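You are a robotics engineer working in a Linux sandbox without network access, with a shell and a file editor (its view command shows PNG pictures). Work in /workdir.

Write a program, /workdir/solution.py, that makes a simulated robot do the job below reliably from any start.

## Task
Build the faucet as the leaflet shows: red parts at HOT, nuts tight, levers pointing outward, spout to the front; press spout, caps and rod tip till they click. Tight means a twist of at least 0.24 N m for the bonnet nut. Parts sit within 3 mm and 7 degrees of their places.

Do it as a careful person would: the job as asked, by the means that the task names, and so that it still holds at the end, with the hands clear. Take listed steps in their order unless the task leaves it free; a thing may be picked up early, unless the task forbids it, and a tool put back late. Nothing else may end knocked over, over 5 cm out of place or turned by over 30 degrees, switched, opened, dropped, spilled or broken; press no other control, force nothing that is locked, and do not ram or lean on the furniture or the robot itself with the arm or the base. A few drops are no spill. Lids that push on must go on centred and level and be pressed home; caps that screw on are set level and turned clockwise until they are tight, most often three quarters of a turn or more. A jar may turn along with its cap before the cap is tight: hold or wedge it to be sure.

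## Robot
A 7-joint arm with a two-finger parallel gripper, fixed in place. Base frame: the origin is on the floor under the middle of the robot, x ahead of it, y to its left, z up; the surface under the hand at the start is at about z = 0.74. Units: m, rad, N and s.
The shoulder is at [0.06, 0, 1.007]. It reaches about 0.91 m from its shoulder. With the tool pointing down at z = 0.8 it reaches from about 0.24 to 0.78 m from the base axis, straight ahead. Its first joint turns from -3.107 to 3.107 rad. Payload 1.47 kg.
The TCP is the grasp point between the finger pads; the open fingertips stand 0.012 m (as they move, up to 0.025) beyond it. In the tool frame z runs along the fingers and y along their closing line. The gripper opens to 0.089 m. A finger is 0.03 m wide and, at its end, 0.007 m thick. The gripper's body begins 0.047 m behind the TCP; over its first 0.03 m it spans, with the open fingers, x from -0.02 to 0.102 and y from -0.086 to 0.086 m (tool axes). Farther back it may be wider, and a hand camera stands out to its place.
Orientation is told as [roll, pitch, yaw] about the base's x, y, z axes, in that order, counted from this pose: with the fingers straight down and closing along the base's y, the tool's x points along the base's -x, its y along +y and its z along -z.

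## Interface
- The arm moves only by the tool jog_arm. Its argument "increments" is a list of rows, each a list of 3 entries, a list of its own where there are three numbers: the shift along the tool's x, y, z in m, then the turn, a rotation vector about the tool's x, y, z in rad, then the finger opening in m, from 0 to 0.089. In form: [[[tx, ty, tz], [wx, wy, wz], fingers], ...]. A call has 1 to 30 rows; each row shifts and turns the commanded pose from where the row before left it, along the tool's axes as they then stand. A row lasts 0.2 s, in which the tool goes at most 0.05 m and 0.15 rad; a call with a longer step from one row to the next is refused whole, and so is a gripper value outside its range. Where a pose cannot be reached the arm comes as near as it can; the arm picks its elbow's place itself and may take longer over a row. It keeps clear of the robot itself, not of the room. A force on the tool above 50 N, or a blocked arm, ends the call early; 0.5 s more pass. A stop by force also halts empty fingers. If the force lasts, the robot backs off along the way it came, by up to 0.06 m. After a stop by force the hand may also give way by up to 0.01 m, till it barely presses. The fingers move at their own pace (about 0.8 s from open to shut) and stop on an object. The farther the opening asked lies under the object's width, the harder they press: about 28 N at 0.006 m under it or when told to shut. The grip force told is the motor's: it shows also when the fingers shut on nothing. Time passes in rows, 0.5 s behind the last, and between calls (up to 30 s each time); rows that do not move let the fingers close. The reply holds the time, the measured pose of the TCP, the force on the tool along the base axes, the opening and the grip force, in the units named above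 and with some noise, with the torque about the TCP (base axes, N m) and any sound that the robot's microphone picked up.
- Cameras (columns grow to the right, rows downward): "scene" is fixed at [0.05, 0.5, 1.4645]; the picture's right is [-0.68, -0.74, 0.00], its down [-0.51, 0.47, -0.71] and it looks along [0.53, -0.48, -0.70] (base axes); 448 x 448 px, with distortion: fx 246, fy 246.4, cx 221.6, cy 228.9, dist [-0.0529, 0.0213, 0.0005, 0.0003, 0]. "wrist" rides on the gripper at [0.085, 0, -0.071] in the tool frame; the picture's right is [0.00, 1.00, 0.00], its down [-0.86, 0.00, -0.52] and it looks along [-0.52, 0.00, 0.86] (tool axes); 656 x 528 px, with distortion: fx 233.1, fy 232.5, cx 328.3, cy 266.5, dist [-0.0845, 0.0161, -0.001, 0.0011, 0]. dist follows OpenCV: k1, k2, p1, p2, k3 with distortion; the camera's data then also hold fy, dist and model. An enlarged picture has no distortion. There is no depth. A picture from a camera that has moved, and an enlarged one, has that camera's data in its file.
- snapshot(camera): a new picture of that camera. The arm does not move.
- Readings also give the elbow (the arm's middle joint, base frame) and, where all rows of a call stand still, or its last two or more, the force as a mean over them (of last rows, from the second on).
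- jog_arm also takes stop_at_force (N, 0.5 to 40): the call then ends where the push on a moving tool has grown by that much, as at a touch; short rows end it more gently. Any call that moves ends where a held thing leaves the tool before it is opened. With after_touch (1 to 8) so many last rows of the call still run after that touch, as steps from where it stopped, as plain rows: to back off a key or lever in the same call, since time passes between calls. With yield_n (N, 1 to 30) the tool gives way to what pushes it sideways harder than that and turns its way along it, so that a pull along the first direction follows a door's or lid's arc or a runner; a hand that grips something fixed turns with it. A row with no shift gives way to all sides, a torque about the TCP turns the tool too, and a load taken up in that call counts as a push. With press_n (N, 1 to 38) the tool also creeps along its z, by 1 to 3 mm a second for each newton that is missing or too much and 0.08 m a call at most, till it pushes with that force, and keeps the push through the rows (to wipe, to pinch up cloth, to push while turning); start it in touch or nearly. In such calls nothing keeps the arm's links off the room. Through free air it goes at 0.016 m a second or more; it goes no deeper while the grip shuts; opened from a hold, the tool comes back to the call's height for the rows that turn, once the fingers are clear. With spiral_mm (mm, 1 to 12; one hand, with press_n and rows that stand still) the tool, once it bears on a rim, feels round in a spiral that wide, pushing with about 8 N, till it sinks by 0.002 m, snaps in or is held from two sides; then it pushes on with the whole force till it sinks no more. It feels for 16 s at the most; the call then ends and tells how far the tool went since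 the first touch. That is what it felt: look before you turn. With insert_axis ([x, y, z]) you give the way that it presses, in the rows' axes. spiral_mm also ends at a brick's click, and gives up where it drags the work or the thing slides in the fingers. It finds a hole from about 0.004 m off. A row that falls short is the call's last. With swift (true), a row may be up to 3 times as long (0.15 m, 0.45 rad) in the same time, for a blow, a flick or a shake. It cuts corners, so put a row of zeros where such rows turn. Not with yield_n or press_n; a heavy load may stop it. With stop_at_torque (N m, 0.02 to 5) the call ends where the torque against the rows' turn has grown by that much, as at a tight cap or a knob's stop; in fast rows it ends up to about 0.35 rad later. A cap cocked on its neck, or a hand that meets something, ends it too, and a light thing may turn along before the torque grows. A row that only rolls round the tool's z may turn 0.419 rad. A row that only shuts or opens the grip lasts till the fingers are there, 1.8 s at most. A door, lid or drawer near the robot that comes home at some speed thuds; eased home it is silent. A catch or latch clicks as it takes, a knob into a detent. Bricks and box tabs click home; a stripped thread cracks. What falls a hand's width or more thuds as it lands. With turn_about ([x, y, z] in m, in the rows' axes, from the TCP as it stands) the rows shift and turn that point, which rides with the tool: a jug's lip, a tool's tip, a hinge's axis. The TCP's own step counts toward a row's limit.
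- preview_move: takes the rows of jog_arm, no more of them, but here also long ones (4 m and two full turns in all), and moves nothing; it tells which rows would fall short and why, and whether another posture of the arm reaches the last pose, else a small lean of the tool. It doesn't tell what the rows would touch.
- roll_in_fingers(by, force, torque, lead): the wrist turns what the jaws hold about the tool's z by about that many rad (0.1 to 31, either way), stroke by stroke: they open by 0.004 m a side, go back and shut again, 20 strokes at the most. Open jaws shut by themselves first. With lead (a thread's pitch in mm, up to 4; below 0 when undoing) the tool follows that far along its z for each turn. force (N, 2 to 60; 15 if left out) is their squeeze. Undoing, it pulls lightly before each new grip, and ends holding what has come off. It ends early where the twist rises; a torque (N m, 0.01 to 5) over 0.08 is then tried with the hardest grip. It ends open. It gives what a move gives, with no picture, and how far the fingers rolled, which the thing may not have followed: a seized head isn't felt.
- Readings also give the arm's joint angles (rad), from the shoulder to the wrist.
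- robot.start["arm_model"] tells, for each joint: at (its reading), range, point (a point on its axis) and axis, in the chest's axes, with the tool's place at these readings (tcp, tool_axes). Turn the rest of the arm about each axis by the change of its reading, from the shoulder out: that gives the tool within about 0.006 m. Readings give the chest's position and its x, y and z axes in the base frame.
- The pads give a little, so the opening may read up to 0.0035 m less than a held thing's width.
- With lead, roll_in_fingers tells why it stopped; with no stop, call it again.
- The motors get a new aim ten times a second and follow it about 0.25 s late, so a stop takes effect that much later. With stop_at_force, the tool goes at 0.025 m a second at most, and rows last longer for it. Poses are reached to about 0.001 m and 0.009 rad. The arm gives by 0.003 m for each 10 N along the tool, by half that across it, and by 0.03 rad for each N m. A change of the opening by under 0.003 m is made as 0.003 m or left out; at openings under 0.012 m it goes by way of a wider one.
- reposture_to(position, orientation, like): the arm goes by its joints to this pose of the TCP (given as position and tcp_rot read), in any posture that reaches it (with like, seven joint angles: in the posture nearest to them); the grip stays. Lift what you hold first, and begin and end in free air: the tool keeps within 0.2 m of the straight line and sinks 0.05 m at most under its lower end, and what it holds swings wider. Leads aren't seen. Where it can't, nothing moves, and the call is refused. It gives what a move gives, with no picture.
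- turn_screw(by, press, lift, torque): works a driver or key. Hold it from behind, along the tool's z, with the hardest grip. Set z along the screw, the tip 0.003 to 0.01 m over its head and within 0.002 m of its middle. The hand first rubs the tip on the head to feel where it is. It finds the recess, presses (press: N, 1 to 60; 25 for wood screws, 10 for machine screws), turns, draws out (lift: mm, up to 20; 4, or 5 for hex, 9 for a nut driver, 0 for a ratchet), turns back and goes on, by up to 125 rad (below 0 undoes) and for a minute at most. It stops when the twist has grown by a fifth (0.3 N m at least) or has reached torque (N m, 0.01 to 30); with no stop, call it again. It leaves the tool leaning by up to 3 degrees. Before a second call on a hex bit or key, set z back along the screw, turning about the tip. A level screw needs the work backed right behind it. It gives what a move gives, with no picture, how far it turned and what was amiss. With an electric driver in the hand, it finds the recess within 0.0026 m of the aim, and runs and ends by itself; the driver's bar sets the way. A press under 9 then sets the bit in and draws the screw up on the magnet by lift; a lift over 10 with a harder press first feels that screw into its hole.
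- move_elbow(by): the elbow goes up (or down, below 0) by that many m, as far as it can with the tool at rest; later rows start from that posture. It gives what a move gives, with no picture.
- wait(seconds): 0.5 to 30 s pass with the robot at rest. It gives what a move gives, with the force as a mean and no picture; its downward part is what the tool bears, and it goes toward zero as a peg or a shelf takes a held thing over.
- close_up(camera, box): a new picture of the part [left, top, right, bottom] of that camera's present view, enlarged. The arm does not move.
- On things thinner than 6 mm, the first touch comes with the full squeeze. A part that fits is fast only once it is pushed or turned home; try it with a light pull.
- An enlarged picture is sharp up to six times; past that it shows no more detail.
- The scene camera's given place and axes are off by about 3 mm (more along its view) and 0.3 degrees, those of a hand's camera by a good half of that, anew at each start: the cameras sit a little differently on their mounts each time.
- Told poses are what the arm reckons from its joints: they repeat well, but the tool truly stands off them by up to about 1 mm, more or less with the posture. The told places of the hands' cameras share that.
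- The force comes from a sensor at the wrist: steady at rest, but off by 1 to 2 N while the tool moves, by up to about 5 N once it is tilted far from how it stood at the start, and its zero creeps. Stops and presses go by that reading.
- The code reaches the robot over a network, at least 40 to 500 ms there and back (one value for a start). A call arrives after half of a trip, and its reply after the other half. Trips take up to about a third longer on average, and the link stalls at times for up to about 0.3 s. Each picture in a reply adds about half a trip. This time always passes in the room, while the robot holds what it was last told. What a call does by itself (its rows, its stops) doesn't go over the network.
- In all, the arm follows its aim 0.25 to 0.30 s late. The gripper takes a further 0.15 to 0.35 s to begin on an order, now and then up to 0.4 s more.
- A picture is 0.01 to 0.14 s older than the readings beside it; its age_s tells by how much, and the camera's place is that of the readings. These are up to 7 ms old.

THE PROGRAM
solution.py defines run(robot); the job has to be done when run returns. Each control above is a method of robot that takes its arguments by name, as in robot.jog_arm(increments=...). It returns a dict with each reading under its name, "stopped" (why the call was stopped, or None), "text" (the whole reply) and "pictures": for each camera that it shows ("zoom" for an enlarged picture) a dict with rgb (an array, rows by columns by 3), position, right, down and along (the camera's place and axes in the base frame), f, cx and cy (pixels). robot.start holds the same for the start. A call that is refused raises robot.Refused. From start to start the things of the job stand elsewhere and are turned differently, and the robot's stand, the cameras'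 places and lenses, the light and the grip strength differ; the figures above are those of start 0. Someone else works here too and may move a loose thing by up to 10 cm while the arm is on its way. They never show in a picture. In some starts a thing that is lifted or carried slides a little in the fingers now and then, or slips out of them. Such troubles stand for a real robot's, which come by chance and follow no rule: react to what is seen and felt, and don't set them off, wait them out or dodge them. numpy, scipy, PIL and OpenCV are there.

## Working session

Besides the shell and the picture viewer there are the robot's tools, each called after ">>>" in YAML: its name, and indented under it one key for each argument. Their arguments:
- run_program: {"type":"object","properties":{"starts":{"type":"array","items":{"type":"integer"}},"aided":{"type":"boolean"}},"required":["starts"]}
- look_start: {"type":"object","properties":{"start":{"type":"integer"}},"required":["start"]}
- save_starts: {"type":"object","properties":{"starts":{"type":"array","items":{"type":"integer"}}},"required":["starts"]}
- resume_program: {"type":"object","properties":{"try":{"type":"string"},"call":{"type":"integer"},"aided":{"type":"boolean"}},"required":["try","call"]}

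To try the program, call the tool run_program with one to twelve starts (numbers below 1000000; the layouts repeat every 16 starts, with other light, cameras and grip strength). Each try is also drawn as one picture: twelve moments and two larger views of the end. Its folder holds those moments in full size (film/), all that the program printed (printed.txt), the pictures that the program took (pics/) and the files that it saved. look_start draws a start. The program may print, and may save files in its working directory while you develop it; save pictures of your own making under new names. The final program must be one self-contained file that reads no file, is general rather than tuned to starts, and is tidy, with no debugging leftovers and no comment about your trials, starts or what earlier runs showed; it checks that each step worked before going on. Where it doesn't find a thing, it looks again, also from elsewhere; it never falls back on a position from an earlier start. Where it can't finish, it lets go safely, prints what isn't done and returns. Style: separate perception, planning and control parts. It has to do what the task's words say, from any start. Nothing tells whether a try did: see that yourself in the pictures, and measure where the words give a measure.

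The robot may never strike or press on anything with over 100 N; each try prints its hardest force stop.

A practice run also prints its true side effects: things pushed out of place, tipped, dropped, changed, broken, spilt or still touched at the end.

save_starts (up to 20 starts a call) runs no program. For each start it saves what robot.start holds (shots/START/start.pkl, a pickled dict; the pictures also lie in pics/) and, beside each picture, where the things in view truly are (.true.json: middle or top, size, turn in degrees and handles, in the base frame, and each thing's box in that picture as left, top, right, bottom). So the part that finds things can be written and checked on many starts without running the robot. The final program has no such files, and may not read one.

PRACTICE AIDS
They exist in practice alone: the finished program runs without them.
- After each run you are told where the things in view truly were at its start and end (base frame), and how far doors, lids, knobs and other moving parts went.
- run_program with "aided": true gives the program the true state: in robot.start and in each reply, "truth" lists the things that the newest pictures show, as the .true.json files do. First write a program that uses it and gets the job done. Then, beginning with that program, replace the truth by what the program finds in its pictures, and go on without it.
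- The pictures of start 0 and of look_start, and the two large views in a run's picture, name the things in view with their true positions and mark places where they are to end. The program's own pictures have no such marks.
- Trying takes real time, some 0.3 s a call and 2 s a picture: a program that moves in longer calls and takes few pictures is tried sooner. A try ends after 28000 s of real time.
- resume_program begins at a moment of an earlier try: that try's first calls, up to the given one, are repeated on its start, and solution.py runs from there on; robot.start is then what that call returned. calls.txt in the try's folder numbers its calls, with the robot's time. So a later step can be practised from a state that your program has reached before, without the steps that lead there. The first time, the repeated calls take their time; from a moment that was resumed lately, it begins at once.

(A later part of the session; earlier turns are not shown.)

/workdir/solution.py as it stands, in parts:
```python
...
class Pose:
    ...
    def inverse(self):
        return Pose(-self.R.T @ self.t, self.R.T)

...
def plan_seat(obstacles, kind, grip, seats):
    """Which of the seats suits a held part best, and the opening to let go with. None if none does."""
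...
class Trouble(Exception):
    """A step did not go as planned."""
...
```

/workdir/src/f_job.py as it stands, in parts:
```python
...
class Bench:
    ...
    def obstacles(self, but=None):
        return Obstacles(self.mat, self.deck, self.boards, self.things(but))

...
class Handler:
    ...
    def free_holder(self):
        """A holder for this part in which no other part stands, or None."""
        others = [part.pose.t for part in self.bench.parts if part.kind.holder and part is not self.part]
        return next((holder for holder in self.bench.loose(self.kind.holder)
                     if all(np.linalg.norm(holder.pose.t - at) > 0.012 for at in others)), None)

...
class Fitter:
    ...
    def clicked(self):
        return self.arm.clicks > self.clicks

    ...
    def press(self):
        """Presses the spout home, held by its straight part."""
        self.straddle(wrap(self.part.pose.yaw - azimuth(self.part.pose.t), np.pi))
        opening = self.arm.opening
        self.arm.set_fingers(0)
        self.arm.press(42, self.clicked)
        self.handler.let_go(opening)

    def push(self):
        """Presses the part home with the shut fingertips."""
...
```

```bash
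cd /workdir && wc -l src/*.py solution.py && cat dev/mk3.sh && cat src/f_job.py
```

```text
   182 src/a_geometry.py
   103 src/a_models.py
   193 src/b_vision.py
   213 src/c_perception.py
   235 src/c_search.py
   373 src/d_planning.py
   163 src/e_control.py
   661 src/f_job.py
  2123 solution.py
  4246 total
cd /workdir; cat src/[a-y]*.py > solution.py; cat >> solution.py


# ======================================================================================================
# The job: keeping track of the bench
# ======================================================================================================

class Bench:
    """Knows where everything is, and moves the camera about to find out."""

    def __init__(self, robot):
        self.robot, self.arm = robot, Arm(robot)
        self.eye = Eye(robot, self.arm)
        self.mat = self.deck = self.boards = self.valves = None
        self.parts, self.fixtures = [], []
        self.leads = {}  # for each kind, the runners-up of the last search
        self.decoys = []  # kinds and places that looked right from afar but not from near
        self.shunned = []  # hand poses with which the present step has been tried
        self.toppled = {KINDS["spout"]}  # kinds of which a part may be lying

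    def things(self, but=None):
        return self.fixtures + [(part.kind.mesh, part.pose) for part in self.parts if part is not but]

    def obstacles(self, but=None):
        return Obstacles(self.mat, self.deck, self.boards, self.things(but))

    def loose(self, kind):
        return [part for part in self.parts if part.kind is kind and not part.seated]

    def missing(self, kind):
        return kind.count - sum(part.kind is kind for part in self.parts)

    def place_deck(self, deck):
        self.deck, self.fixtures = deck, [(mesh, deck @ place) for mesh, place in FITTINGS.values()]

    def go(self, goal, part=None, sweep=0.0):
        """Takes the hand to the goal, over the things on the way. With a part it stays high above the goal."""
        def travel():
            way = plan_way(self.obstacles(part), arm.aim, goal, arm.opening, sweep)
            arm.move(*way[:2] if part else way, step=0.025 if part else 0.04)

        arm = self.arm
        if arm.wound_up and not part:
            arm.unwind()
        try:
            travel()
        except FellShort:
            if part and arm.reply["stopped"]:
                raise
            arm.unwind()
            travel()

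    def see(self, mesh, pose, margin=0.012, but=None):
        """A picture of a thing from where the hand is now."""
        point = pose(mesh.centre)
        around = [(m, p) for m, p in self.things(but) if m is not mesh and np.linalg.norm(p(m.centre) - point) < 0.13]
        slab = [(SLAB, self.deck)] if point[2] < self.deck.t[2] + SLAB_TOP else []
        return self.eye.look(point, mesh.radius + margin, around + slab)

    def approach(self, point, radius, distance, roll, slant=0.55):
        """Brings the camera to where it sees a ball around the point."""
        hand = plan_view(self.obstacles(), self.eye.mount, self.arm.opening, point, radius, distance, roll, slant)
        if hand is None:
            raise FellShort("there is no place to look from")
        self.go(hand)

    def find_deck(self):
        """Finds the mat, the deck and the leaflet's board, first with the scene's camera, then from above."""
        scene = View.of(self.robot.snapshot(camera="scene")["pictures"]["scene"])
        mat = find_mat(scene, TABLE_HEIGHT + MAT_THICKNESS)
        here = azimuth(mat.frame.t if mat else self.arm.pose.t)
        for heading in here + np.array([0, 0.3, -0.3, 0.7, -0.7, -1.2, -1.7]):
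            self.arm.move(self.arm.aim.shifted(Z * max(1.06 - self.arm.aim.t[2], 0)), lookout(heading))
            wide = self.eye.wide()
            self.mat = find_mat(wide, TABLE_HEIGHT + MAT_THICKNESS)
            rough = self.mat and find_slab(wide, self.mat)
            if rough:
                view = self.eye.look(rough.t, 0.15)
                deck, score = fit_deck(view, rough)
                self.valves = red_side(view, deck)
                if score > 0.3 and self.valves:
                    self.boards = find_board([scene, wide], deck)
                    return self.place_deck(deck)
        raise Trouble("the deck is not in sight")

    def touch_deck(self):
        """The height of the deck's foot, felt with the shut fingers on its top."""
        arm = self.arm
        arm.opening = 0.0
        spot = self.deck([0, 0.05, SLAB_TOP + fingertips(0)])
        hand = hand_pose(spot + Z * 8 * MM, wrap(self.deck.yaw - azimuth(spot)))
        self.go(hand)
        arm.settle(hand)
        if arm.feel(hand.shifted(-Z * 20 * MM), force=2.5, step=0.8 * MM):
            raise Trouble("the deck is not where it was seen")
        height = arm.pose.t[2] - fingertips(0) - SLAB_TOP
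        arm.move(hand.shifted(Z * 0.04))
        arm.opening = WIDEST
        return height

    def calibrate(self):
        """Looks at the deck's fittings from all sides to learn how the camera sits on the hand."""
        height, sightings = self.touch_deck(), []
        plan = [("left", 0.18, -1.6, 0.6), ("left", 0.18, 0, 0.6), ("left", 0.18, 1.6, 0.6), ("stub", 0.3, 1.9, 0.3),
                ("stub", 0.18, 0.5, 0.6), ("stub", 0.3, -1.9, 0.5), ("right", 0.18, -1.6, 0.6),
                ("right", 0.18, 0, 0.6), ("right", 0.18, 1.6, 0.6)]
        for name, distance, roll, slant in plan:
            mesh, place = FITTINGS[name]
            pose = self.deck @ place
            try:
                self.approach(pose(mesh.centre), mesh.radius, distance, roll, slant)
            except FellShort:
                continue
            view = self.see(mesh, pose, margin=0.008)
            pose = search([view.coarse(pose.t, 0.5 * MM)], mesh, [pose], disc(0.01, 0.7 * MM))[0][1]
            pose, score = refine([view], mesh, pose, [0.005, 0.005, 0.005, 0, 0, 0], reaches=(10, 5, 3, 3))
            if score > 0.55:
                sightings.append((self.arm.pose, place(mesh.centre), view.camera.inverse()(pose(mesh.centre))))
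        if len(sightings) < 5:
            raise Trouble("the deck's fittings do not show clearly")
        self.eye.mount, deck = calibrate(sightings, self.eye.mount, self.deck, height)
        self.place_deck(deck)
        self.mat.frame.t[2] = deck.t[2]

    def overview(self, point, roll=0.0):
        self.arm.opening = WIDEST
        self.approach(point, 0.165, 0.4, wrap(self.deck.yaw - azimuth(point)) + roll, 0.35)
        return self.eye.look(point, 0.165)

    def rivals(self, part):
        """The things in whose place a part cannot be."""
        return [thing for thing in self.things(part) if not part.kind.holder or thing[0] is not part.kind.holder.mesh]

    def plausible(self, part):
        return self.mat.over_table(part.centre) and not part.overlaps(self.rivals(part)) and not any(
            kind is part.kind and np.linalg.norm(part.centre - at) < 0.015 for kind, at in self.decoys)

    def reject(self, part):
        self.parts = [other for other in self.parts if other is not part]
        self.decoys.append((part.kind, part.centre))

    def spot(self, views, spots, kinds):
        """Adds the missing parts that the pictures show at the spots."""
        spots = spots[self.mat.over_table(spots)]
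        for kind in filter(self.missing, kinds):
            known, fallen = self.rivals(Part(kind, Pose())), kind in self.toppled and kind.falls
            found = [part for tilts in ([(0,), kind.falls] if fallen else [(0,)])
                     for part in find_parts(views, kind, self.mat, spots, known, tilts)]
            self.leads[kind] = []
            for part in sorted(found, key=lambda part: -part.score):
                if self.missing(kind) and part.score > 0.42 and self.plausible(part):
                    part.sure = part.score > 0.65 and not fallen
                    self.parts.append(part)
                    self.note_holder(part)
                elif part.score > 0.33:
                    self.leads[kind].append(part)

    def note_holder(self, part):
        """A tall part that stands has its holder under it."""
        holder = part.kind.holder
        if holder and part.pose.tilt < 0.15 and part.sure and part.pose.t[2] < self.deck.t[2] + 0.01:
            beneath = [other for other in self.loose(holder) if np.linalg.norm(other.pose.t - part.pose.t) < 0.01]
            if beneath or self.missing(holder):
                self.parts = [other for other in self.parts if other not in beneath]
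                self.parts.append(Part(holder, upright([*part.pose.t[:2], self.deck.t[2]]), sure=True))

    def survey(self, kinds, roll=0.0, reach=0.0):
        """Looks over the whole mat and the table around it, as far as `reach` more than usual."""
        (depth, length), frame, views = self.mat.half, self.mat.frame, []
        for x, y in ((-1, -1), (1, -1), (1, 0), (-1, 0), (-1, 1), (1, 1)):
            middle = frame([x * (depth * 0.6 + reach / 2), y * (length * 0.82 + reach), 0])
            with suppress(FellShort):
                views.append(self.overview(middle, roll))
        if not views:
            raise Trouble("the arm cannot look over the mat")
        if self.mat.table_tint is None:
            self.mat = trim_mat(views, self.mat, self.deck)
        xs = np.arange(-depth - TABLE_FRONT, depth + 0.035 + reach, 5 * MM)
        ys = np.arange(-length - 0.08 - reach, length + 0.08 + reach, 5 * MM)
        self.spot(views, grid(self.mat.frame, xs, ys).reshape(-1, 3), kinds)

    def verify(self, kind):
        """Takes a close look at doubtful parts of a kind, then at the leads. Returns whether all are known."""
        for part in self.loose(kind):
            if not part.sure:
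                self.locate(part)
        for lead in itertools.islice(filter(self.plausible, self.leads.pop(kind, [])), 5):
            if self.missing(kind):
                self.parts.append(lead)
                self.locate(lead)
        return not self.missing(kind)

    def look_for(self, kind, point=None):
        """Looks for the missing parts of a kind, first around the point, then everywhere."""
        for roll in (0, 1.3) if point is not None else ():
            if self.verify(kind):
                return
            point = np.array([*point[:2], self.deck.t[2]])
            self.spot([self.overview(point, roll)], point + disc(0.14, 5 * MM), [kind])
        for roll, reach in ((0.7, 0), (-0.7, 0.08), (0, 0.16)):
            if self.verify(kind):
                return
            self.toppled.add(kind)
            self.survey([kind], roll, reach)
        if not self.verify(kind):
            self.decoys.clear()

    def take_stock(self):
        """Finds all loose parts anew, and makes sure of the tall ones first."""
        self.parts = [part for part in self.parts if part.seated or part.kind.name not in KINDS]
        self.survey(KINDS.values())
        for kind in sorted(KINDS.values(), key=lambda kind: -kind.mesh.radius):
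            self.look_for(kind)
        for spout in self.loose(KINDS["spout"]):
            self.look_for(PEG, spout.centre)

    def prepare(self):
        """Finds the deck, calibrates the camera on it and takes stock of the parts."""
        for _ in range(3):
            try:
                self.find_deck()
                self.calibrate()
                return self.take_stock()
            except Trouble as trouble:
                print(f"Looking again: {trouble}")
        raise Trouble("the bench cannot be made out")

    def close_views(self, mesh, pose, but=None):
        """Pictures of a thing from two sides."""
        views, self.arm.opening = [], WIDEST
        for roll in (0.9, -0.9) if roll_of(self.arm.aim) > 0 else (-0.9, 0.9):
            self.approach(pose(mesh.centre), mesh.radius, 0.19 + 0.7 * mesh.radius, roll)
            views.append(self.see(mesh, pose, margin=0.016, but=but))
        return views

    def locate(self, part):
        """Measures a loose part. If it is not there, forgets it and returns False."""
        kind, pose, score = part.kind, part.pose, 0.0
        with suppress(FellShort):
            views = self.close_views(kind.mesh, part.pose)
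            pose, score = fit_loose(views, kind, part.pose, self.mat, self.rivals(part), kind in self.toppled)
        if score < max(kind.clear, 0.48 if pose.tilt > 1 else 0):
            self.reject(part)
            return False
        part.pose, part.sure = pose, True
        self.note_holder(part)
        return True


# ======================================================================================================
# The job: the leaflet's steps
# ======================================================================================================

@dataclass
class Step:
    """A part and its place: the fitting, its foot's height over the mat in mm, and its headings on the deck."""
    kind: str
    fitting: str
    height: float
    headings: tuple = (0,)
    finish: str = None
    sinks: float = 0  # how far it goes down when it is screwed or pressed home
    catches: float = 4  # how far over its place it stops, at the least, when it misses its way

    def __str__(self):
        return f"{self.kind} ({self.fitting})"


def leaflet(hot, cold):
    """The steps in their order, given which valve is the hot one and which the cold."""
    outward = {"left": (90,), "right": (-90,)}
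    return [*(Step("ring", fitting, 20) for fitting in (hot, "stub", cold)),
            Step("red cartridge", hot, 24, (90, -90)), Step("blue cartridge", cold, 24, (90, -90)),
            *(Step("nut", valve, 40.9, finish="screw", sinks=4.7) for valve in (hot, cold)),
            *(Step("bell", valve, 30, catches=6) for valve in (hot, cold)),
            *(Step("lever", valve, 76, outward[valve], catches=8) for valve in (hot, cold)),
            Step("red cap", hot, 93.5, finish="push", sinks=1.5, catches=3.5),
            Step("blue cap", cold, 93.5, finish="push", sinks=1.5, catches=3.5),
            Step("rod", "guide", 20, catches=10),
            Step("tip", "guide", 106.6, finish="push", sinks=1.6, catches=3),
            Step("spout", "stub", 31.5, (180,), finish="press", sinks=1.5, catches=8)]


class Handler:
    """Takes one part, carries it and sets it down."""
    NUDGES = [(0, 0, 0), (0.8, 0, 0), (-0.8, 0, 0), (0, 0.7, 0), (0, -0.7, 0), (0, 0, 4), (0, 0, -4), (1.6, 0, 0),
              (-1.6, 0, 0), (0.8, 0.8, 0), (-0.8, -0.8, 0), (0.8, -0.8, 0), (-0.8, 0.8, 0)]

    def __init__(self, bench, part):
        self.bench, self.arm, self.part, self.kind = bench, bench.arm, part, part.kind
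        self.held = None  # the part's pose in the tool's frame

    def reach(self, transfer):
        """Brings the open fingers around the part."""
        bench, arm, part, kind = self.bench, self.arm, self.part, self.kind
        hand = part.pose @ transfer.grip
        back = fingertips(transfer.opening) - transfer.grip.inverse()(kind.mesh.vertices)[:, 2].min() + 0.018
< truncated lines 309-358 >
...           goal = hand.shifted(aside + Z * hover)
            if not arm.near(goal, 0.05) or self.part.pose.t[2] < seat.t[2] + hover - 0.01:
                self.bench.go(goal, self.part, self.sweep)
                if self.kind.heavy and not self.stayed_put():
                    continue
            arrived = arm.lower(goal)
            if self.stayed_put() and arrived:
                return plan
        raise Trouble(f"the {self.kind.name} is held badly")

    def insert(self, seats, mesh, pose, slack=4 * MM):
        """Lowers the part onto or into a post, to within `slack` of a seat. Returns the opening to let go with."""
        arm, part = self.arm, self.part
        entry = pose(mesh.vertices)[:, 2].max() - seats[0].t[2]
        for nudges in (self.NUDGES[:7], self.NUDGES):
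            seat, opening = self.carry(seats, entry)
            seen, score = fit_nearby(self.bench.see(mesh, pose, margin=0.004), mesh, pose)
            seat = seat.shifted((seen(mesh.centre) - pose(mesh.centre)) * [1, 1, 0] * (score > 0.35))
            above = seat.shifted(Z * (part.pose.t[2] - seat.t[2])) @ self.held.inverse()
            arm.move(above)
            height, across = entry, upright([0, 0, 0], np.arctan2(*above.R[1::-1, 0]))
            for x, y, twist in nudges:
                if twist and not self.kind.sides:
                    continue
                hand = seat.shifted(across([x * MM, y * MM, 0])).turned(Z * twist * DEG) @ self.held.inverse()
                arm.settle(hand.shifted(Z * (height + 3 * MM)), self.held.t)
                arm.feel(hand.shifted(-Z * 2 * MM), step=2.5 * MM if height > 0.02 else 1.5 * MM)
                part.pose = arm.pose @ self.held
                height = part.pose.t[2] - seat.t[2]
                if height < slack:
                    return opening
                arm.move(arm.aim.shifted(Z * 3 * MM))
            arm.move(above, step=0.01)
            part.pose = arm.pose @ self.held
        raise Trouble(f"the {self.kind.name} does not go down")

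    def let_go(self, opening):
        self.arm.set_fingers(opening)
        self.arm.move(self.arm.aim.shifted(-self.arm.aim.axis * 0.045), step=0.015)

    def rests(self):
        """Poses in which the part can be left for a while: on or in its holder, or on a free spot of the mat."""
        kind, holder, spot = self.kind, self.free_holder(), free_spot(self.bench.obstacles(self.part))
        rests = [pose.shifted(spot) for pose in attitudes(kind, [tilt for tilt in kind.falls if tilt < 100])[::2]]
        for yaw in np.arange(0, 360, 15 if kind.sides else 360) * DEG if holder or not kind.holder else ():
            rests.append(upright(holder.pose.t if holder else spot - turn(Z * yaw) @ kind.mesh.centre * [1, 1, 0], yaw))
        return rests

    def free_holder(self):
        """A holder for this part in which no other part stands, or None."""
        others = [part.pose.t for part in self.bench.parts if part.kind.holder and part is not self.part]
        return next((holder for holder in self.bench.loose(self.kind.holder)
                     if all(np.linalg.norm(holder.pose.t - at) > 0.012 for at in others)), None)

    def put_down(self, rests):
        """Leaves the held part in the best of the rests."""
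        bench, arm, holder = self.bench, self.arm, self.free_holder()
        plan = plan_seat(bench.obstacles(self.part), self.kind, self.held.inverse(), rests)
        if plan is None:
            raise Trouble(f"there is no place to put the {self.kind.name} down")
        rests = [rest for rest in rests if abs(rest.tilt - plan[0].tilt) < 0.01]
        if holder and plan[0].tilt < 0.1:
            self.let_go(self.insert(rests, holder.kind.mesh, holder.pose))
        else:
            rest, opening = self.carry(rests, 0.0)
            self.set_down((rest @ self.held.inverse()).shifted(Z * 0.012), opening)

    def set_down(self, hand, opening):
        """Lowers the hand from a pose until it or the part touches the mat, and lets go."""
        self.arm.settle(hand)
        self.arm.feel(hand.shifted(Z * (self.bench.deck.t[2] - hand.t[2])), force=2.5)
        self.part.pose = self.bench.mat.rest(self.kind.mesh, self.arm.pose @ self.held)
        self.bench.toppled.add(self.kind)
        self.let_go(opening)

    def give_up(self):
        """Gets the part out of the hand without dropping it: at a rest, or else just as it sits in the fingers."""
        bench, arm = self.bench, self.arm
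        arm.rise(0.04)
        with suppress(Trouble):
            self.stayed_put()
            self.put_down(releases(self.kind, self.rests()))
        if arm.holding:
            hand = hand_pose(free_spot(bench.obstacles(self.part)) + Z * (self.sweep + 0.03))
            bench.go(hand, self.part, self.sweep)
            self.set_down(hand, arm.width + 12 * MM)

    def shove(self):
        """Shoves a part that the fingers cannot get around."""
        bench, arm = self.bench, self.arm
        plan = plan_shove(bench.obstacles(self.part), self.kind, self.part.pose, bench.shunned)
        if plan is None:
            raise Trouble(f"the hand cannot get at the {self.kind.name}")
        start, end = plan
        arm.opening = 0.0
        bench.shunned.append(start)
        bench.go(start.shifted(Z * 0.05))
        arm.settle(start.shifted(Z * 0.03))
        if arm.feel(start, step=3 * MM):
            arm.feel(end, force=8, step=3 * MM)
            self.part.pose = self.part.pose.shifted(0.8 * (arm.pose.t - start.t))
        bench.toppled.add(self.kind)
        arm.rise(0.05)

    def take_for(self, seats, located=False):
        """Takes the part in a grip that suits the seats, putting it down in between where that is needed."""
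        bench, part = self.bench, self.part
        for _ in range(8):
            if not located and not bench.locate(part):
                raise Trouble(f"the {self.kind.name} is not where it was")
            part.pose, obstacles, located = squared(self.kind, part.pose), bench.obstacles(part), False
            transfer = plan_transfer(obstacles, self.kind, part.pose, seats, bench.shunned)
            if transfer:
                return self.take(transfer)
            if self.free_holder():
                bench.locate(self.free_holder())
            transfer = plan_detour(obstacles, self.kind, part.pose, seats, self.rests(), bench.shunned)
            if transfer:
                self.take(transfer)
                self.put_down(transfer.seats)
            else:
                self.shove()
        raise Trouble(f"the {self.kind.name} does not come to lie well")


def straighten_rod(bench):
    """The rod has play in its guide and may stay leaning after a knock. If it does, stands it up by its top."""
    arm, pivot = bench.arm, bench.deck(ROD_PIVOT)
    stack = [part for part in bench.parts
             if part.kind.mesh in (ROD, TIP) and np.hypot(*(part.pose.t - pivot)[:2]) < 7 * MM]
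    if not stack:
        return
    part = max(stack, key=lambda part: part.centre[2])
    kind, home = part.kind, upright([*pivot[:2], part.pose.t[2]])
    for _ in range(4):
        pose, score = fit_leaning(bench.close_views(kind.mesh, home), kind.mesh, home, pivot)
        if score < 0.36:
            raise Trouble(f"the {kind.name} does not show over the guide")
        top = pose(Z * kind.band[1] * MM) - pivot
        if np.hypot(*top[:2]) < 1.8 * MM:
            return
        transfer = plan_transfer(bench.obstacles(part), kind, pose, [home])
        if transfer:
            handler = Handler(bench, Part(kind, pose))
            handler.reach(transfer)
            arm.set_fingers(0)
            arm.move(arm.aim.turned(swing(top, Z), pivot))
            handler.let_go(transfer.opening)
    raise Trouble("the rod leans")


class Fitter:
    """Carries out one step of the leaflet."""

    def __init__(self, bench, step):
        self.bench, self.arm, self.step, self.kind = bench, bench.arm, step, KINDS[step.kind]
        foot = bench.deck @ FITTINGS[step.fitting][1]
        self.seats = [foot @ upright([0, 0, step.height * MM], heading * DEG) for heading in step.headings]
        stems = [(part.kind.mesh, part.pose) for part in bench.parts
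                 if part.seated and part.kind.mesh in (CARTRIDGE, ROD) and np.linalg.norm(part.pose.t - foot.t) < 0.03]
        self.post = stems[0] if stems else (FITTINGS[step.fitting][0], foot)
        self.handler, self.placed, self.askew, self.clicks = None, False, False, 0

    @property
    def part(self):
        return self.handler.part

    def nearest_seat(self):
        return max(self.seats, key=lambda seat: np.trace(seat.R.T @ self.part.pose.R))

    def clicked(self):
        return self.arm.clicks > self.clicks

    def place(self):
        """Brings a part to its seat and lets go of it there."""
        bench, arm = self.bench, self.arm
        if not self.askew:
            bench.look_for(self.kind)
            if not bench.loose(self.kind):
                raise Trouble(f"the {self.kind.name} is nowhere to be seen")
            self.handler = Handler(bench, min(bench.loose(self.kind), key=lambda part: np.linalg.norm(
                part.centre - self.seats[0].t) + part.pose.tilt))
        self.handler.take_for(self.seats, located=self.askew)
        self.clicks = arm.clicks
        opening = self.handler.insert(self.seats, *self.post, slack=0.48 * self.step.catches * MM)
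        if self.step.finish == "push":
            arm.press(12, self.clicked)
        self.handler.let_go(opening)
        self.part.pose, self.placed = self.nearest_seat(), True

    def straddle(self, roll=0.0):
        """Brings the open fingers down around the placed part."""
        arm, kind = self.arm, self.kind
        hand = hand_pose(self.part.pose.t + Z * (kind.band[0] * MM + fingertips(kind.width * MM)), roll)
        arm.opening = (kind.width + 14) * MM
        self.bench.go(hand.shifted(Z * 0.045))
        arm.settle(hand.shifted(Z * 0.02))
        if not arm.feel(hand, step=3 * MM):
            raise Trouble(f"something is in the way at the {kind.name}")
        arm.settle(hand)

    def screw(self):
        """Screws the nut down until it is tight."""
        self.straddle()
        tight = self.arm.screw(pitch=1.5, torque=0.35)
        self.handler.let_go(self.arm.opening)
        if not tight:
            raise Trouble("the nut does not come tight")

    def press(self):
        """Presses the spout home, held by its straight part."""
        self.straddle(wrap(self.part.pose.yaw - azimuth(self.part.pose.t), np.pi))
        opening = self.arm.opening
        self.arm.set_fingers(0)
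        self.arm.press(42, self.clicked)
        self.handler.let_go(opening)

    def push(self):
        """Presses the part home with the shut fingertips."""
        arm, points = self.arm, self.kind.mesh.surface
        top = points[np.hypot(*points[:, :2].T) < 4 * MM, 2].max()
        hand = hand_pose(self.part.pose.t + Z * (top + fingertips(0)))
        self.bench.go(hand.shifted(Z * 0.04))
        arm.set_fingers(0)
        arm.settle(hand.shifted(Z * 5 * MM))
        arm.feel(hand.shifted(-Z * 4 * MM), force=3)
        arm.press(42, self.clicked)
        arm.move(hand.shifted(Z * 0.03))

    def finish(self):
        """Screws or presses the placed part home, where the step asks for that."""
        if self.step.finish == "screw":
            self.screw()
        elif self.step.finish and not self.clicked():
            self.push() if self.step.finish == "push" else self.press()
            if not self.clicked():
                raise Trouble(f"the {self.kind.name} does not click")

    def sits(self, pose, low, high):
        """Whether a pose is on the seat's axis, level and rightly turned, and between two heights over it in mm."""
        off = self.nearest_seat().inverse() @ pose
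        turned = bool(self.kind.sides) and abs(off.yaw) > 6 * DEG
        return np.hypot(*off.t[:2]) < 2.5 * MM and low < off.t[2] / MM < high and off.tilt < 6.5 * DEG and not turned

    def check(self):
        """Looks whether the part is home: from where the hand is and, if in doubt, from two more sides."""
        mesh, sinks = self.kind.mesh, self.step.sinks
        home = self.nearest_seat().shifted(-Z * sinks * MM)
        self.arm.set_fingers(0.06)
        views = [self.bench.see(mesh, home)]
        for doubt in (False, True):
            views += self.bench.close_views(mesh, home) if doubt else []
            shifts = np.arange(-2, 12, 0.4)[:, None] * Z * MM
            pose = search([view.coarse(home.t, 0.4 * MM) for view in views], mesh, [home], shifts)[0][1]
            pose, score = refine(views, mesh, pose, [0.4 * MM, 0.4 * MM, 3 * MM, 0.03, 0.03, 0.05])
            if score > 0.5 and self.sits(pose, -sinks - 2.2, -sinks + 2.2):
                self.part.pose, self.part.seated = home.turned(Z * (home.inverse() @ pose).yaw), True
                return
        raise Trouble(f"the {self.kind.name} does not sit right")

    def free_hand(self):
        if self.arm.holding:
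            self.handler.give_up()
        else:
            self.arm.back_off()

    def recover(self):
        """Frees the hand after trouble, and finds out where things are now."""
        bench = self.bench
        self.free_hand()
        self.placed = self.askew = False
        if self.handler and self.handler.held:
            bench.toppled.add(self.kind)
            seat = self.nearest_seat()
            pose, score = fit_on_post(bench.close_views(self.kind.mesh, seat.shifted(Z * 0.01)), self.kind, seat)
            if score > 0.55:
                self.part.pose = pose
                self.placed = self.sits(pose, -self.step.sinks - 2, 2)
                self.askew = not self.placed
                return
        self.handler = None
        bench.take_stock()
        straighten_rod(bench)

    def run(self):
        """Does the step and checks it; after trouble it takes up the step from where things then stand."""
        self.bench.shunned = []
        for attempt in range(7):
            try:
                if attempt:
                    self.recover()
                if not self.placed:
                    self.place()
                self.finish()
                straighten_rod(self.bench)
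                return self.check()
            except Trouble as trouble:
                print(f"{self.step}: {trouble}")
        self.free_hand()
        raise Trouble(f"{self.step} failed again and again")


def run(robot):
    """Builds the faucet, or says which steps are left undone."""
    bench, steps = Bench(robot), leaflet("left", "right")
    try:
        bench.prepare()
        steps = leaflet(*bench.valves)
        while steps:
            Fitter(bench, steps[0]).run()
            steps.pop(0)
        print("The faucet is built.")
    except Trouble as trouble:
        print(f"Stopped: {trouble}. Not done: {', '.join(map(str, steps))}.")
    with suppress(Trouble):
        bench.arm.rise(0.1)
```

```bash
cd /workdir && cat src/e_control.py
```

```text
# ======================================================================================================
# Control
# ======================================================================================================

class Trouble(Exception):
    """A step did not go as planned."""


class Dropped(Trouble):
    """The part has left the fingers."""


class FellShort(Trouble):
    """The arm did not get to where it was sent."""


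class Arm:
    """Moves the arm and the fingers, and keeps the latest readings."""
    GIVE = 0.6 * MM  # how far the tool yields to a newton

    def __init__(self, robot):
        self.robot, self.opening, self.holding, self.clicks = robot, WIDEST, None, 0
        self.zero, self.wary = np.zeros(3), False
        self.note(robot.start)

    def note(self, reply, aim=None):
        """Takes in a reply. The joints move in small jumps, so a small miss shifts the aim only in part."""
        self.reply, self.width = reply, reply["grip_width"]
        self.pose = Pose(reply["position"], Rotation.from_euler("xyz", reply["tcp_rot"]).as_matrix() @ DOWNWARD)
        self.force = np.array(reply.get("mean force", reply["contact_force"])) - self.zero
        self.clicks += any(word in str(reply.get("heard")) for word in ("snap", "click"))
        if aim is None or reply.get("stopped") or np.linalg.norm(self.pose.t - aim.t) > 1.3 * MM:
            self.aim = self.pose
        else:
            self.aim = aim.shifted(0.5 * (self.pose.t - aim.t)).turned(0.5 * turn_vector(self.pose.R @ aim.R.T))
        if self.holding and self.width < max(self.holding - 6 * MM, self.holding / 2):
            self.holding = None
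            raise Dropped("the part left the fingers")

    def command(self, control, aim=None, **arguments):
        try:
            self.note(control(**arguments), aim)
        except self.robot.Refused as refusal:
            raise Trouble(f"the robot refused a move ({refusal})") from refusal

    def rows(self, poses):
        return [[(a.R.T @ (b.t - a.t)).tolist(), turn_vector(a.R.T @ b.R).tolist(), float(self.opening)]
                for a, b in zip([self.aim, *poses], poses)]

    def near(self, pose, distance):
        return np.linalg.norm(self.pose.t - pose.t) < distance and np.trace(self.pose.R.T @ pose.R) > 2.998

    def follow(self, poses, **guards):
        """Runs through the poses. Returns False if the move was stopped on the way or fell short."""
        if self.wary:
            guards.setdefault("stop_at_force", 15)
        for k in range(0, len(poses), 30):
            batch = poses[k:k + 30]
            self.command(self.robot.jog_arm, batch[-1], increments=self.rows(batch), **guards)
            if self.reply["stopped"] or not self.near(batch[-1], 4 * MM):
                return False
        return True

    def path(self, *waypoints, step=0.04):
        poses, here = [], self.aim
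        roll = wrap(roll_of(here) + self.reply["joint angles"][6]) - self.reply["joint angles"][6]
        for there in waypoints:
            leg, roll = between(here, there, roll, step)
            poses, here = poses + leg, there
        return poses

    def move(self, *waypoints, step=0.04):
        """Moves through free air. If that fails, the arm is wary: it feels its way until such a move succeeds."""
        arrived, goal = self.follow(self.path(*waypoints, step=step)), waypoints[-1]
        if not arrived and not self.reply["stopped"] and np.linalg.norm(self.pose.t - goal.t) < 0.02:
            arrived = self.follow(self.path(goal))
        self.wary = not arrived
        if not arrived:
            raise FellShort(f"the arm fell short ({self.reply['stopped'] or 'out of reach'})")

    @property
    def wound_up(self):
        """The arm picks its elbow's place itself, and over many moves that may carry a joint to its stop."""
        joints = self.reply["joint angles"]
        return abs(joints[2]) > 1.4 or abs(joints[4]) > 1.8

    def unwind(self):
        """Goes high up and takes a posture with the elbow on top."""
        heading = np.clip(azimuth(self.pose.t), -1.6, 1.6)
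        home = lookout(heading)
        self.rise(max(1.0 - self.pose.t[2], 0.01))
        self.follow(self.path(home))
        self.command(self.robot.reposture_to, position=home.t.tolist(), like=[float(heading), 0, 0, 1.8, 0, 1.4, 0],
                     orientation=Rotation.from_matrix(home.R @ DOWNWARD).as_euler("xyz").tolist())

    def settle(self, goal, point=np.zeros(3)):
        """Brings a point of the tool's frame precisely to its place, and zeroes the force there."""
        for _ in range(4):
            self.move(goal)
            miss = goal.inverse()(self.pose(point))
            if np.linalg.norm(miss[:2] - point[:2]) < 0.4 * MM and abs(miss[2] - point[2]) < 0.8 * MM:
                break
        self.zero, self.force = self.zero + self.force, np.zeros(3)

    def lower(self, goal):
        """Moves a load through air that should be free. Returns False if it met something."""
        return self.follow(self.path(goal, step=5 * MM), stop_at_force=6)

    def feel(self, goal, force=4, step=1.5 * MM):
        """Moves gently to the goal. Returns False if the tool touched something on the way."""
        return self.follow(self.path(goal, step=step), stop_at_force=force) and np.linalg.norm(self.force) < force

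    def press(self, force, until=lambda: False):
        """Pushes straight down with a rising force until `until` holds, then takes the load off again.
        Under load the arm bends outward, which the steps take back."""
        line = commanded = self.aim
        outward = unit((line.t - SHOULDER) * [1, 1, 0])
        for _ in range(14 + int(force / 2)):
            load = self.force[2]
            if load > force - 1 or until():
                break
            down = np.clip((force - load) * self.GIVE, 1 * MM, 3.5 * MM if load > 3 else 2 * MM)
            aside = 0.7 * (line.t - self.pose.t + self.force * self.GIVE) * [1, 1, 0]
            aside -= outward * 0.3 * down * (load > 1.5)
            goal = self.aim.shifted(aside - Z * down).turned(0.7 * turn_vector(line.R @ self.pose.R.T))
            commanded = commanded @ self.aim.inverse() @ goal
            self.follow(self.path(goal, step=2 * MM))
            if self.reply["stopped"]:
                commanded = self.pose
                break
        rest = line.shifted(Z * (self.pose.t[2] - line.t[2]))
        self.aim = commanded
        self.follow(self.path(rest, step=4 * MM))

    def rise(self, height):
        self.follow(self.path(self.aim.shifted(Z * height), step=0.015))

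    def back_off(self):
        """Lets go of whatever the fingers touch and draws the hand back."""
        self.set_fingers(self.width + 8 * MM if self.opening < self.width - 1 * MM else self.opening)
        self.follow(self.path(self.aim.shifted(-self.aim.axis * 0.045), step=0.015))

    def set_fingers(self, opening):
        self.opening, self.holding = float(np.clip(opening, 0, WIDEST)), None
        self.follow([self.aim] * 2)

    def grip(self, width):
        """Shuts the fingers. Returns whether they stopped on a thing of that width."""
        self.set_fingers(0)
        if width - 4.5 * MM < self.width < width + 3.5 * MM:
            self.holding = self.width
        return bool(self.holding)

    def screw(self, pitch, torque):
        """Turns what lies between the fingers clockwise. Returns whether it came up tight."""
        for _ in range(6):
            self.command(self.robot.roll_in_fingers, by=12, force=25, torque=torque, lead=pitch)
            self.opening = self.width
            if "twist" in str(self.reply["stopped"]) and abs(self.reply["fingers rolled"]) < 0.15:
                return True
        return False
```

```bash
cd /workdir && python3 - <<'E'
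p='src/f_job.py'
s=open(p).read()
a='''        elif self.step.finish and not self.clicked():
            self.push() if self.step.finish == "push" else self.press()
            if not self.clicked():
                raise Trouble(f"the {self.kind.name} does not click")
'''
b='''        elif self.step.finish == "push" and not self.clicked():
            self.push()
        elif self.step.finish == "press" and not self.clicked():
            self.press()
        if self.step.finish in ("push", "press") and not self.clicked():
            raise Trouble(f"the {self.kind.name} does not click")
'''
assert a in s
open(p,'w').write(s.replace(a,b))
E
sh dev/mk3.sh </dev/null
python3 - <<'E'
import ast,re,collections
s=open('/workdir/solution.py').read()
t=ast.parse(s)
print('long',[i+1 for i,l in enumerate(s.splitlines()) if len(l)>120])
words=collections.Counter(re.findall(r'[A-Za-z_][A-Za-z_0-9]*',s))
names=set()
for n in ast.walk(t):
    if isinstance(n,(ast.FunctionDef,ast.ClassDef)): names.add(n.name)
    elif isinstance(n,ast.Name) and isinstance(n.ctx,ast.Store): names.add(n.id)
    elif isinstance(n,ast.Attribute) and isinstance(n.ctx,ast.Store): names.add(n.attr)
    elif isinstance(n,ast.alias): names.add(n.asname or n.name)
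    elif isinstance(n,ast.arg): names.add(n.arg)
print('once',[n for n in names if words[n]<2])
# unused locals
for f in ast.walk(t):
    if isinstance(f,ast.FunctionDef):
        st={n.id for n in ast.walk(f) if isinstance(n,ast.Name) and isinstance(n.ctx,ast.Store)}|{a.arg for a in f.args.args}
        ld={n.id for n in ast.walk(f) if isinstance(n,ast.Name) and isinstance(n.ctx,ast.Load)}
        u=st-ld-{'_','self','cls'}
        if u: print(f.name,u)
E
sed -n 305,362p src/f_job.py; head -30 solution.py
```

```text
long []
once ['__call__', '__matmul__', '__str__', '__getitem__']
put_down {'arm'}
        if not arm.feel(hand, step=3 * MM):
            if not arm.near(hand, 1.5 * MM):
                raise Trouble(f"something is in the way at the {kind.name}")
            arm.move(arm.aim.shifted(Z * 1 * MM))

    def take(self, transfer):
        """Grips the part and lifts it."""
        arm, kind = self.arm, self.kind
        self.reach(transfer)
        if not arm.grip(kind.width * MM):
            raise Trouble(f"the fingers missed the {kind.name}")
        held = arm.pose.inverse() @ self.part.pose
        self.held = held.shifted(-Y * held(transfer.grip(Z * fingertips(kind.width * MM)))[1])
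        arm.move(arm.aim.shifted(Z * 0.03), step=0.01)

    @property
    def sweep(self):
        """How far below the TCP the part would reach if it swung between the pads."""
        return np.linalg.norm(self.held(self.kind.mesh.vertices), axis=1).max()

    def stayed_put(self):
        """Measures how the part sits in the fingers. Returns whether that is about as it was."""
        mesh, hand, before = self.kind.mesh, self.arm.pose, self.held
        view = self.bench.eye.look((hand @ before)(mesh.centre), mesh.radius + 0.008)
        held, score = fit_in_hand(view, self.kind, hand, before)
        if score < 0.33:
            raise Trouble(f"the {self.kind.name} does not show where it should be in the fingers")
        self.held, self.part.pose = held, hand @ held
        return np.linalg.norm(held.t - before.t) < 2.5 * MM and np.trace(held.R.T @ before.R) > 2.995

    def carry(self, seats, entry):
        """Carries the part to beside and above the best of the seats, from where the camera sees both.
        Returns that seat and the opening to let go with."""
        arm, obstacles = self.arm, self.bench.obstacles(self.part)
        for _ in range(5):
            plan = plan_seat(obstacles, self.kind, self.held.inverse(), seats)
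            if plan is None:
                break
            seat, hand = plan[0], plan[0] @ self.held.inverse()
            aside = -0.035 * unit((hand.R[:, 0] + hand.R[:, 1] * (self.kind.mesh is LEVER) * 0.5) * [1, 1, 0])
            hover = max(entry + 0.02, obstacles.top_along(seat.t, seat.t + aside, 0.028) - seat.t[2] + 0.01)
            goal = hand.shifted(aside + Z * hover)
            if not arm.near(goal, 0.05) or self.part.pose.t[2] < seat.t[2] + hover - 0.01:
                self.bench.go(goal, self.part, self.sweep)
                if self.kind.heavy and not self.stayed_put():
                    continue
            arrived = arm.lower(goal)
            if self.stayed_put() and arrived:
                return plan
        raise Trouble(f"the {self.kind.name} is held badly")

    def insert(self, seats, mesh, pose, slack=4 * MM):
        """Lowers the part onto or into a post, to within `slack` of a seat. Returns the opening to let go with."""
        arm, part = self.arm, self.part
        entry = pose(mesh.vertices)[:, 2].max() - seats[0].t[2]
        for nudges in (self.NUDGES[:7], self.NUDGES):
            seat, opening = self.carry(seats, entry)
            seen, score = fit_nearby(self.bench.see(mesh, pose, margin=0.004), mesh, pose)
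"""Assembles a three-hole faucet in the order of its leaflet.

The file has five parts: geometry and part models, perception, planning, control, and the job itself.
"""
import itertools
from contextlib import suppress
from dataclasses import dataclass
from functools import cache, cached_property

import cv2
import numpy as np
from scipy.optimize import least_squares
from scipy.spatial import cKDTree
from scipy.spatial.transform import Rotation

# ======================================================================================================
# Geometry and part models
# ======================================================================================================

MM = 1e-3
DEG = np.pi / 180
X, Y, Z = np.eye(3)


def unit(v):
    return v / (np.linalg.norm(v, axis=-1, keepdims=True) + 1e-12)


def wrap(angle, period=2 * np.pi):
    return (angle + period / 2) % period - period / 2
```

```bash
cd /workdir && python3 - <<'E'
p='src/f_job.py'
s=open(p).read()
a='''        bench, arm, holder = self.bench, self.arm, self.free_holder()
        plan = plan_seat(bench.obstacles(self.part), self.kind, self.held.inverse(), rests)
'''
b='''        holder = self.free_holder()
        plan = plan_seat(self.bench.obstacles(self.part), self.kind, self.held.inverse(), rests)
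'''
assert a in s
open(p,'w').write(s.replace(a,b))
E
sed -n '/def put_down/,/def set_down/p' src/f_job.py; sh dev/mk3.sh </dev/null; python3 -c "import solution"; cp -r src /tmp/src_v9; cp solution.py /tmp/solution_v9.py; cat dev/brief.py
```

```text
    def put_down(self, rests):
        """Leaves the held part in the best of the rests."""
        holder = self.free_holder()
        plan = plan_seat(self.bench.obstacles(self.part), self.kind, self.held.inverse(), rests)
        if plan is None:
            raise Trouble(f"there is no place to put the {self.kind.name} down")
        rests = [rest for rest in rests if abs(rest.tilt - plan[0].tilt) < 0.01]
        if holder and plan[0].tilt < 0.1:
            self.let_go(self.insert(rests, holder.kind.mesh, holder.pose))
        else:
            rest, opening = self.carry(rests, 0.0)
            self.set_down((rest @ self.held.inverse()).shifted(Z * 0.012), opening)

    def set_down(self, hand, opening):
"""Summarises the logs of a run: only what is out of the ordinary."""
import sys,re,glob
for d in sorted(glob.glob(f'/workdir/runs/{sys.argv[1]}_start*'),key=lambda d:int(d.split('start')[1])):
    if len(sys.argv)>2 and d.split('start')[1] not in sys.argv[2:]: continue
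    try: L=open(d+'/log.txt').read().splitlines()
    except FileNotFoundError: continue
    print('==',d.split('/')[-1],L[-1][:40]); step='';touches=0
    for l in L:
        m=re.search(r' s=([\d.]+)',l); sc=float(m.group(1)) if m else 1
        dt=re.search(r'd\(tool\)=\[([^\]]*)\]',l); dt=max(abs(float(x)) for x in dt.group(1).split()) if dt else 0
        r=re.search(r' r=\[([^\]]*)\]',l); r=max(abs(float(x)) for x in r.group(1).split()) if r else 0
        if 'STEP' in l:
            if touches>3: print('   touches',touches,step)
            step=l.split('STEP ')[1].split(' real')[0]; touches=0
        touches+='touch' in l
        gl=re.search(r'grip-lean (\d+)',l)
        if ('TROUBLE' in l or 'stopped' in l and 'twist' not in l or 'thud' in l or 'no plan' in l or 'on_post' in l or sc<0.5 and 'bell' not in l or sc<0.44 or dt>2.0 or r>3
            or gl and int(gl.group(1))>30): print('  ',step[:14].ljust(14),re.sub(r'\s+',' ',l)[:150])
```

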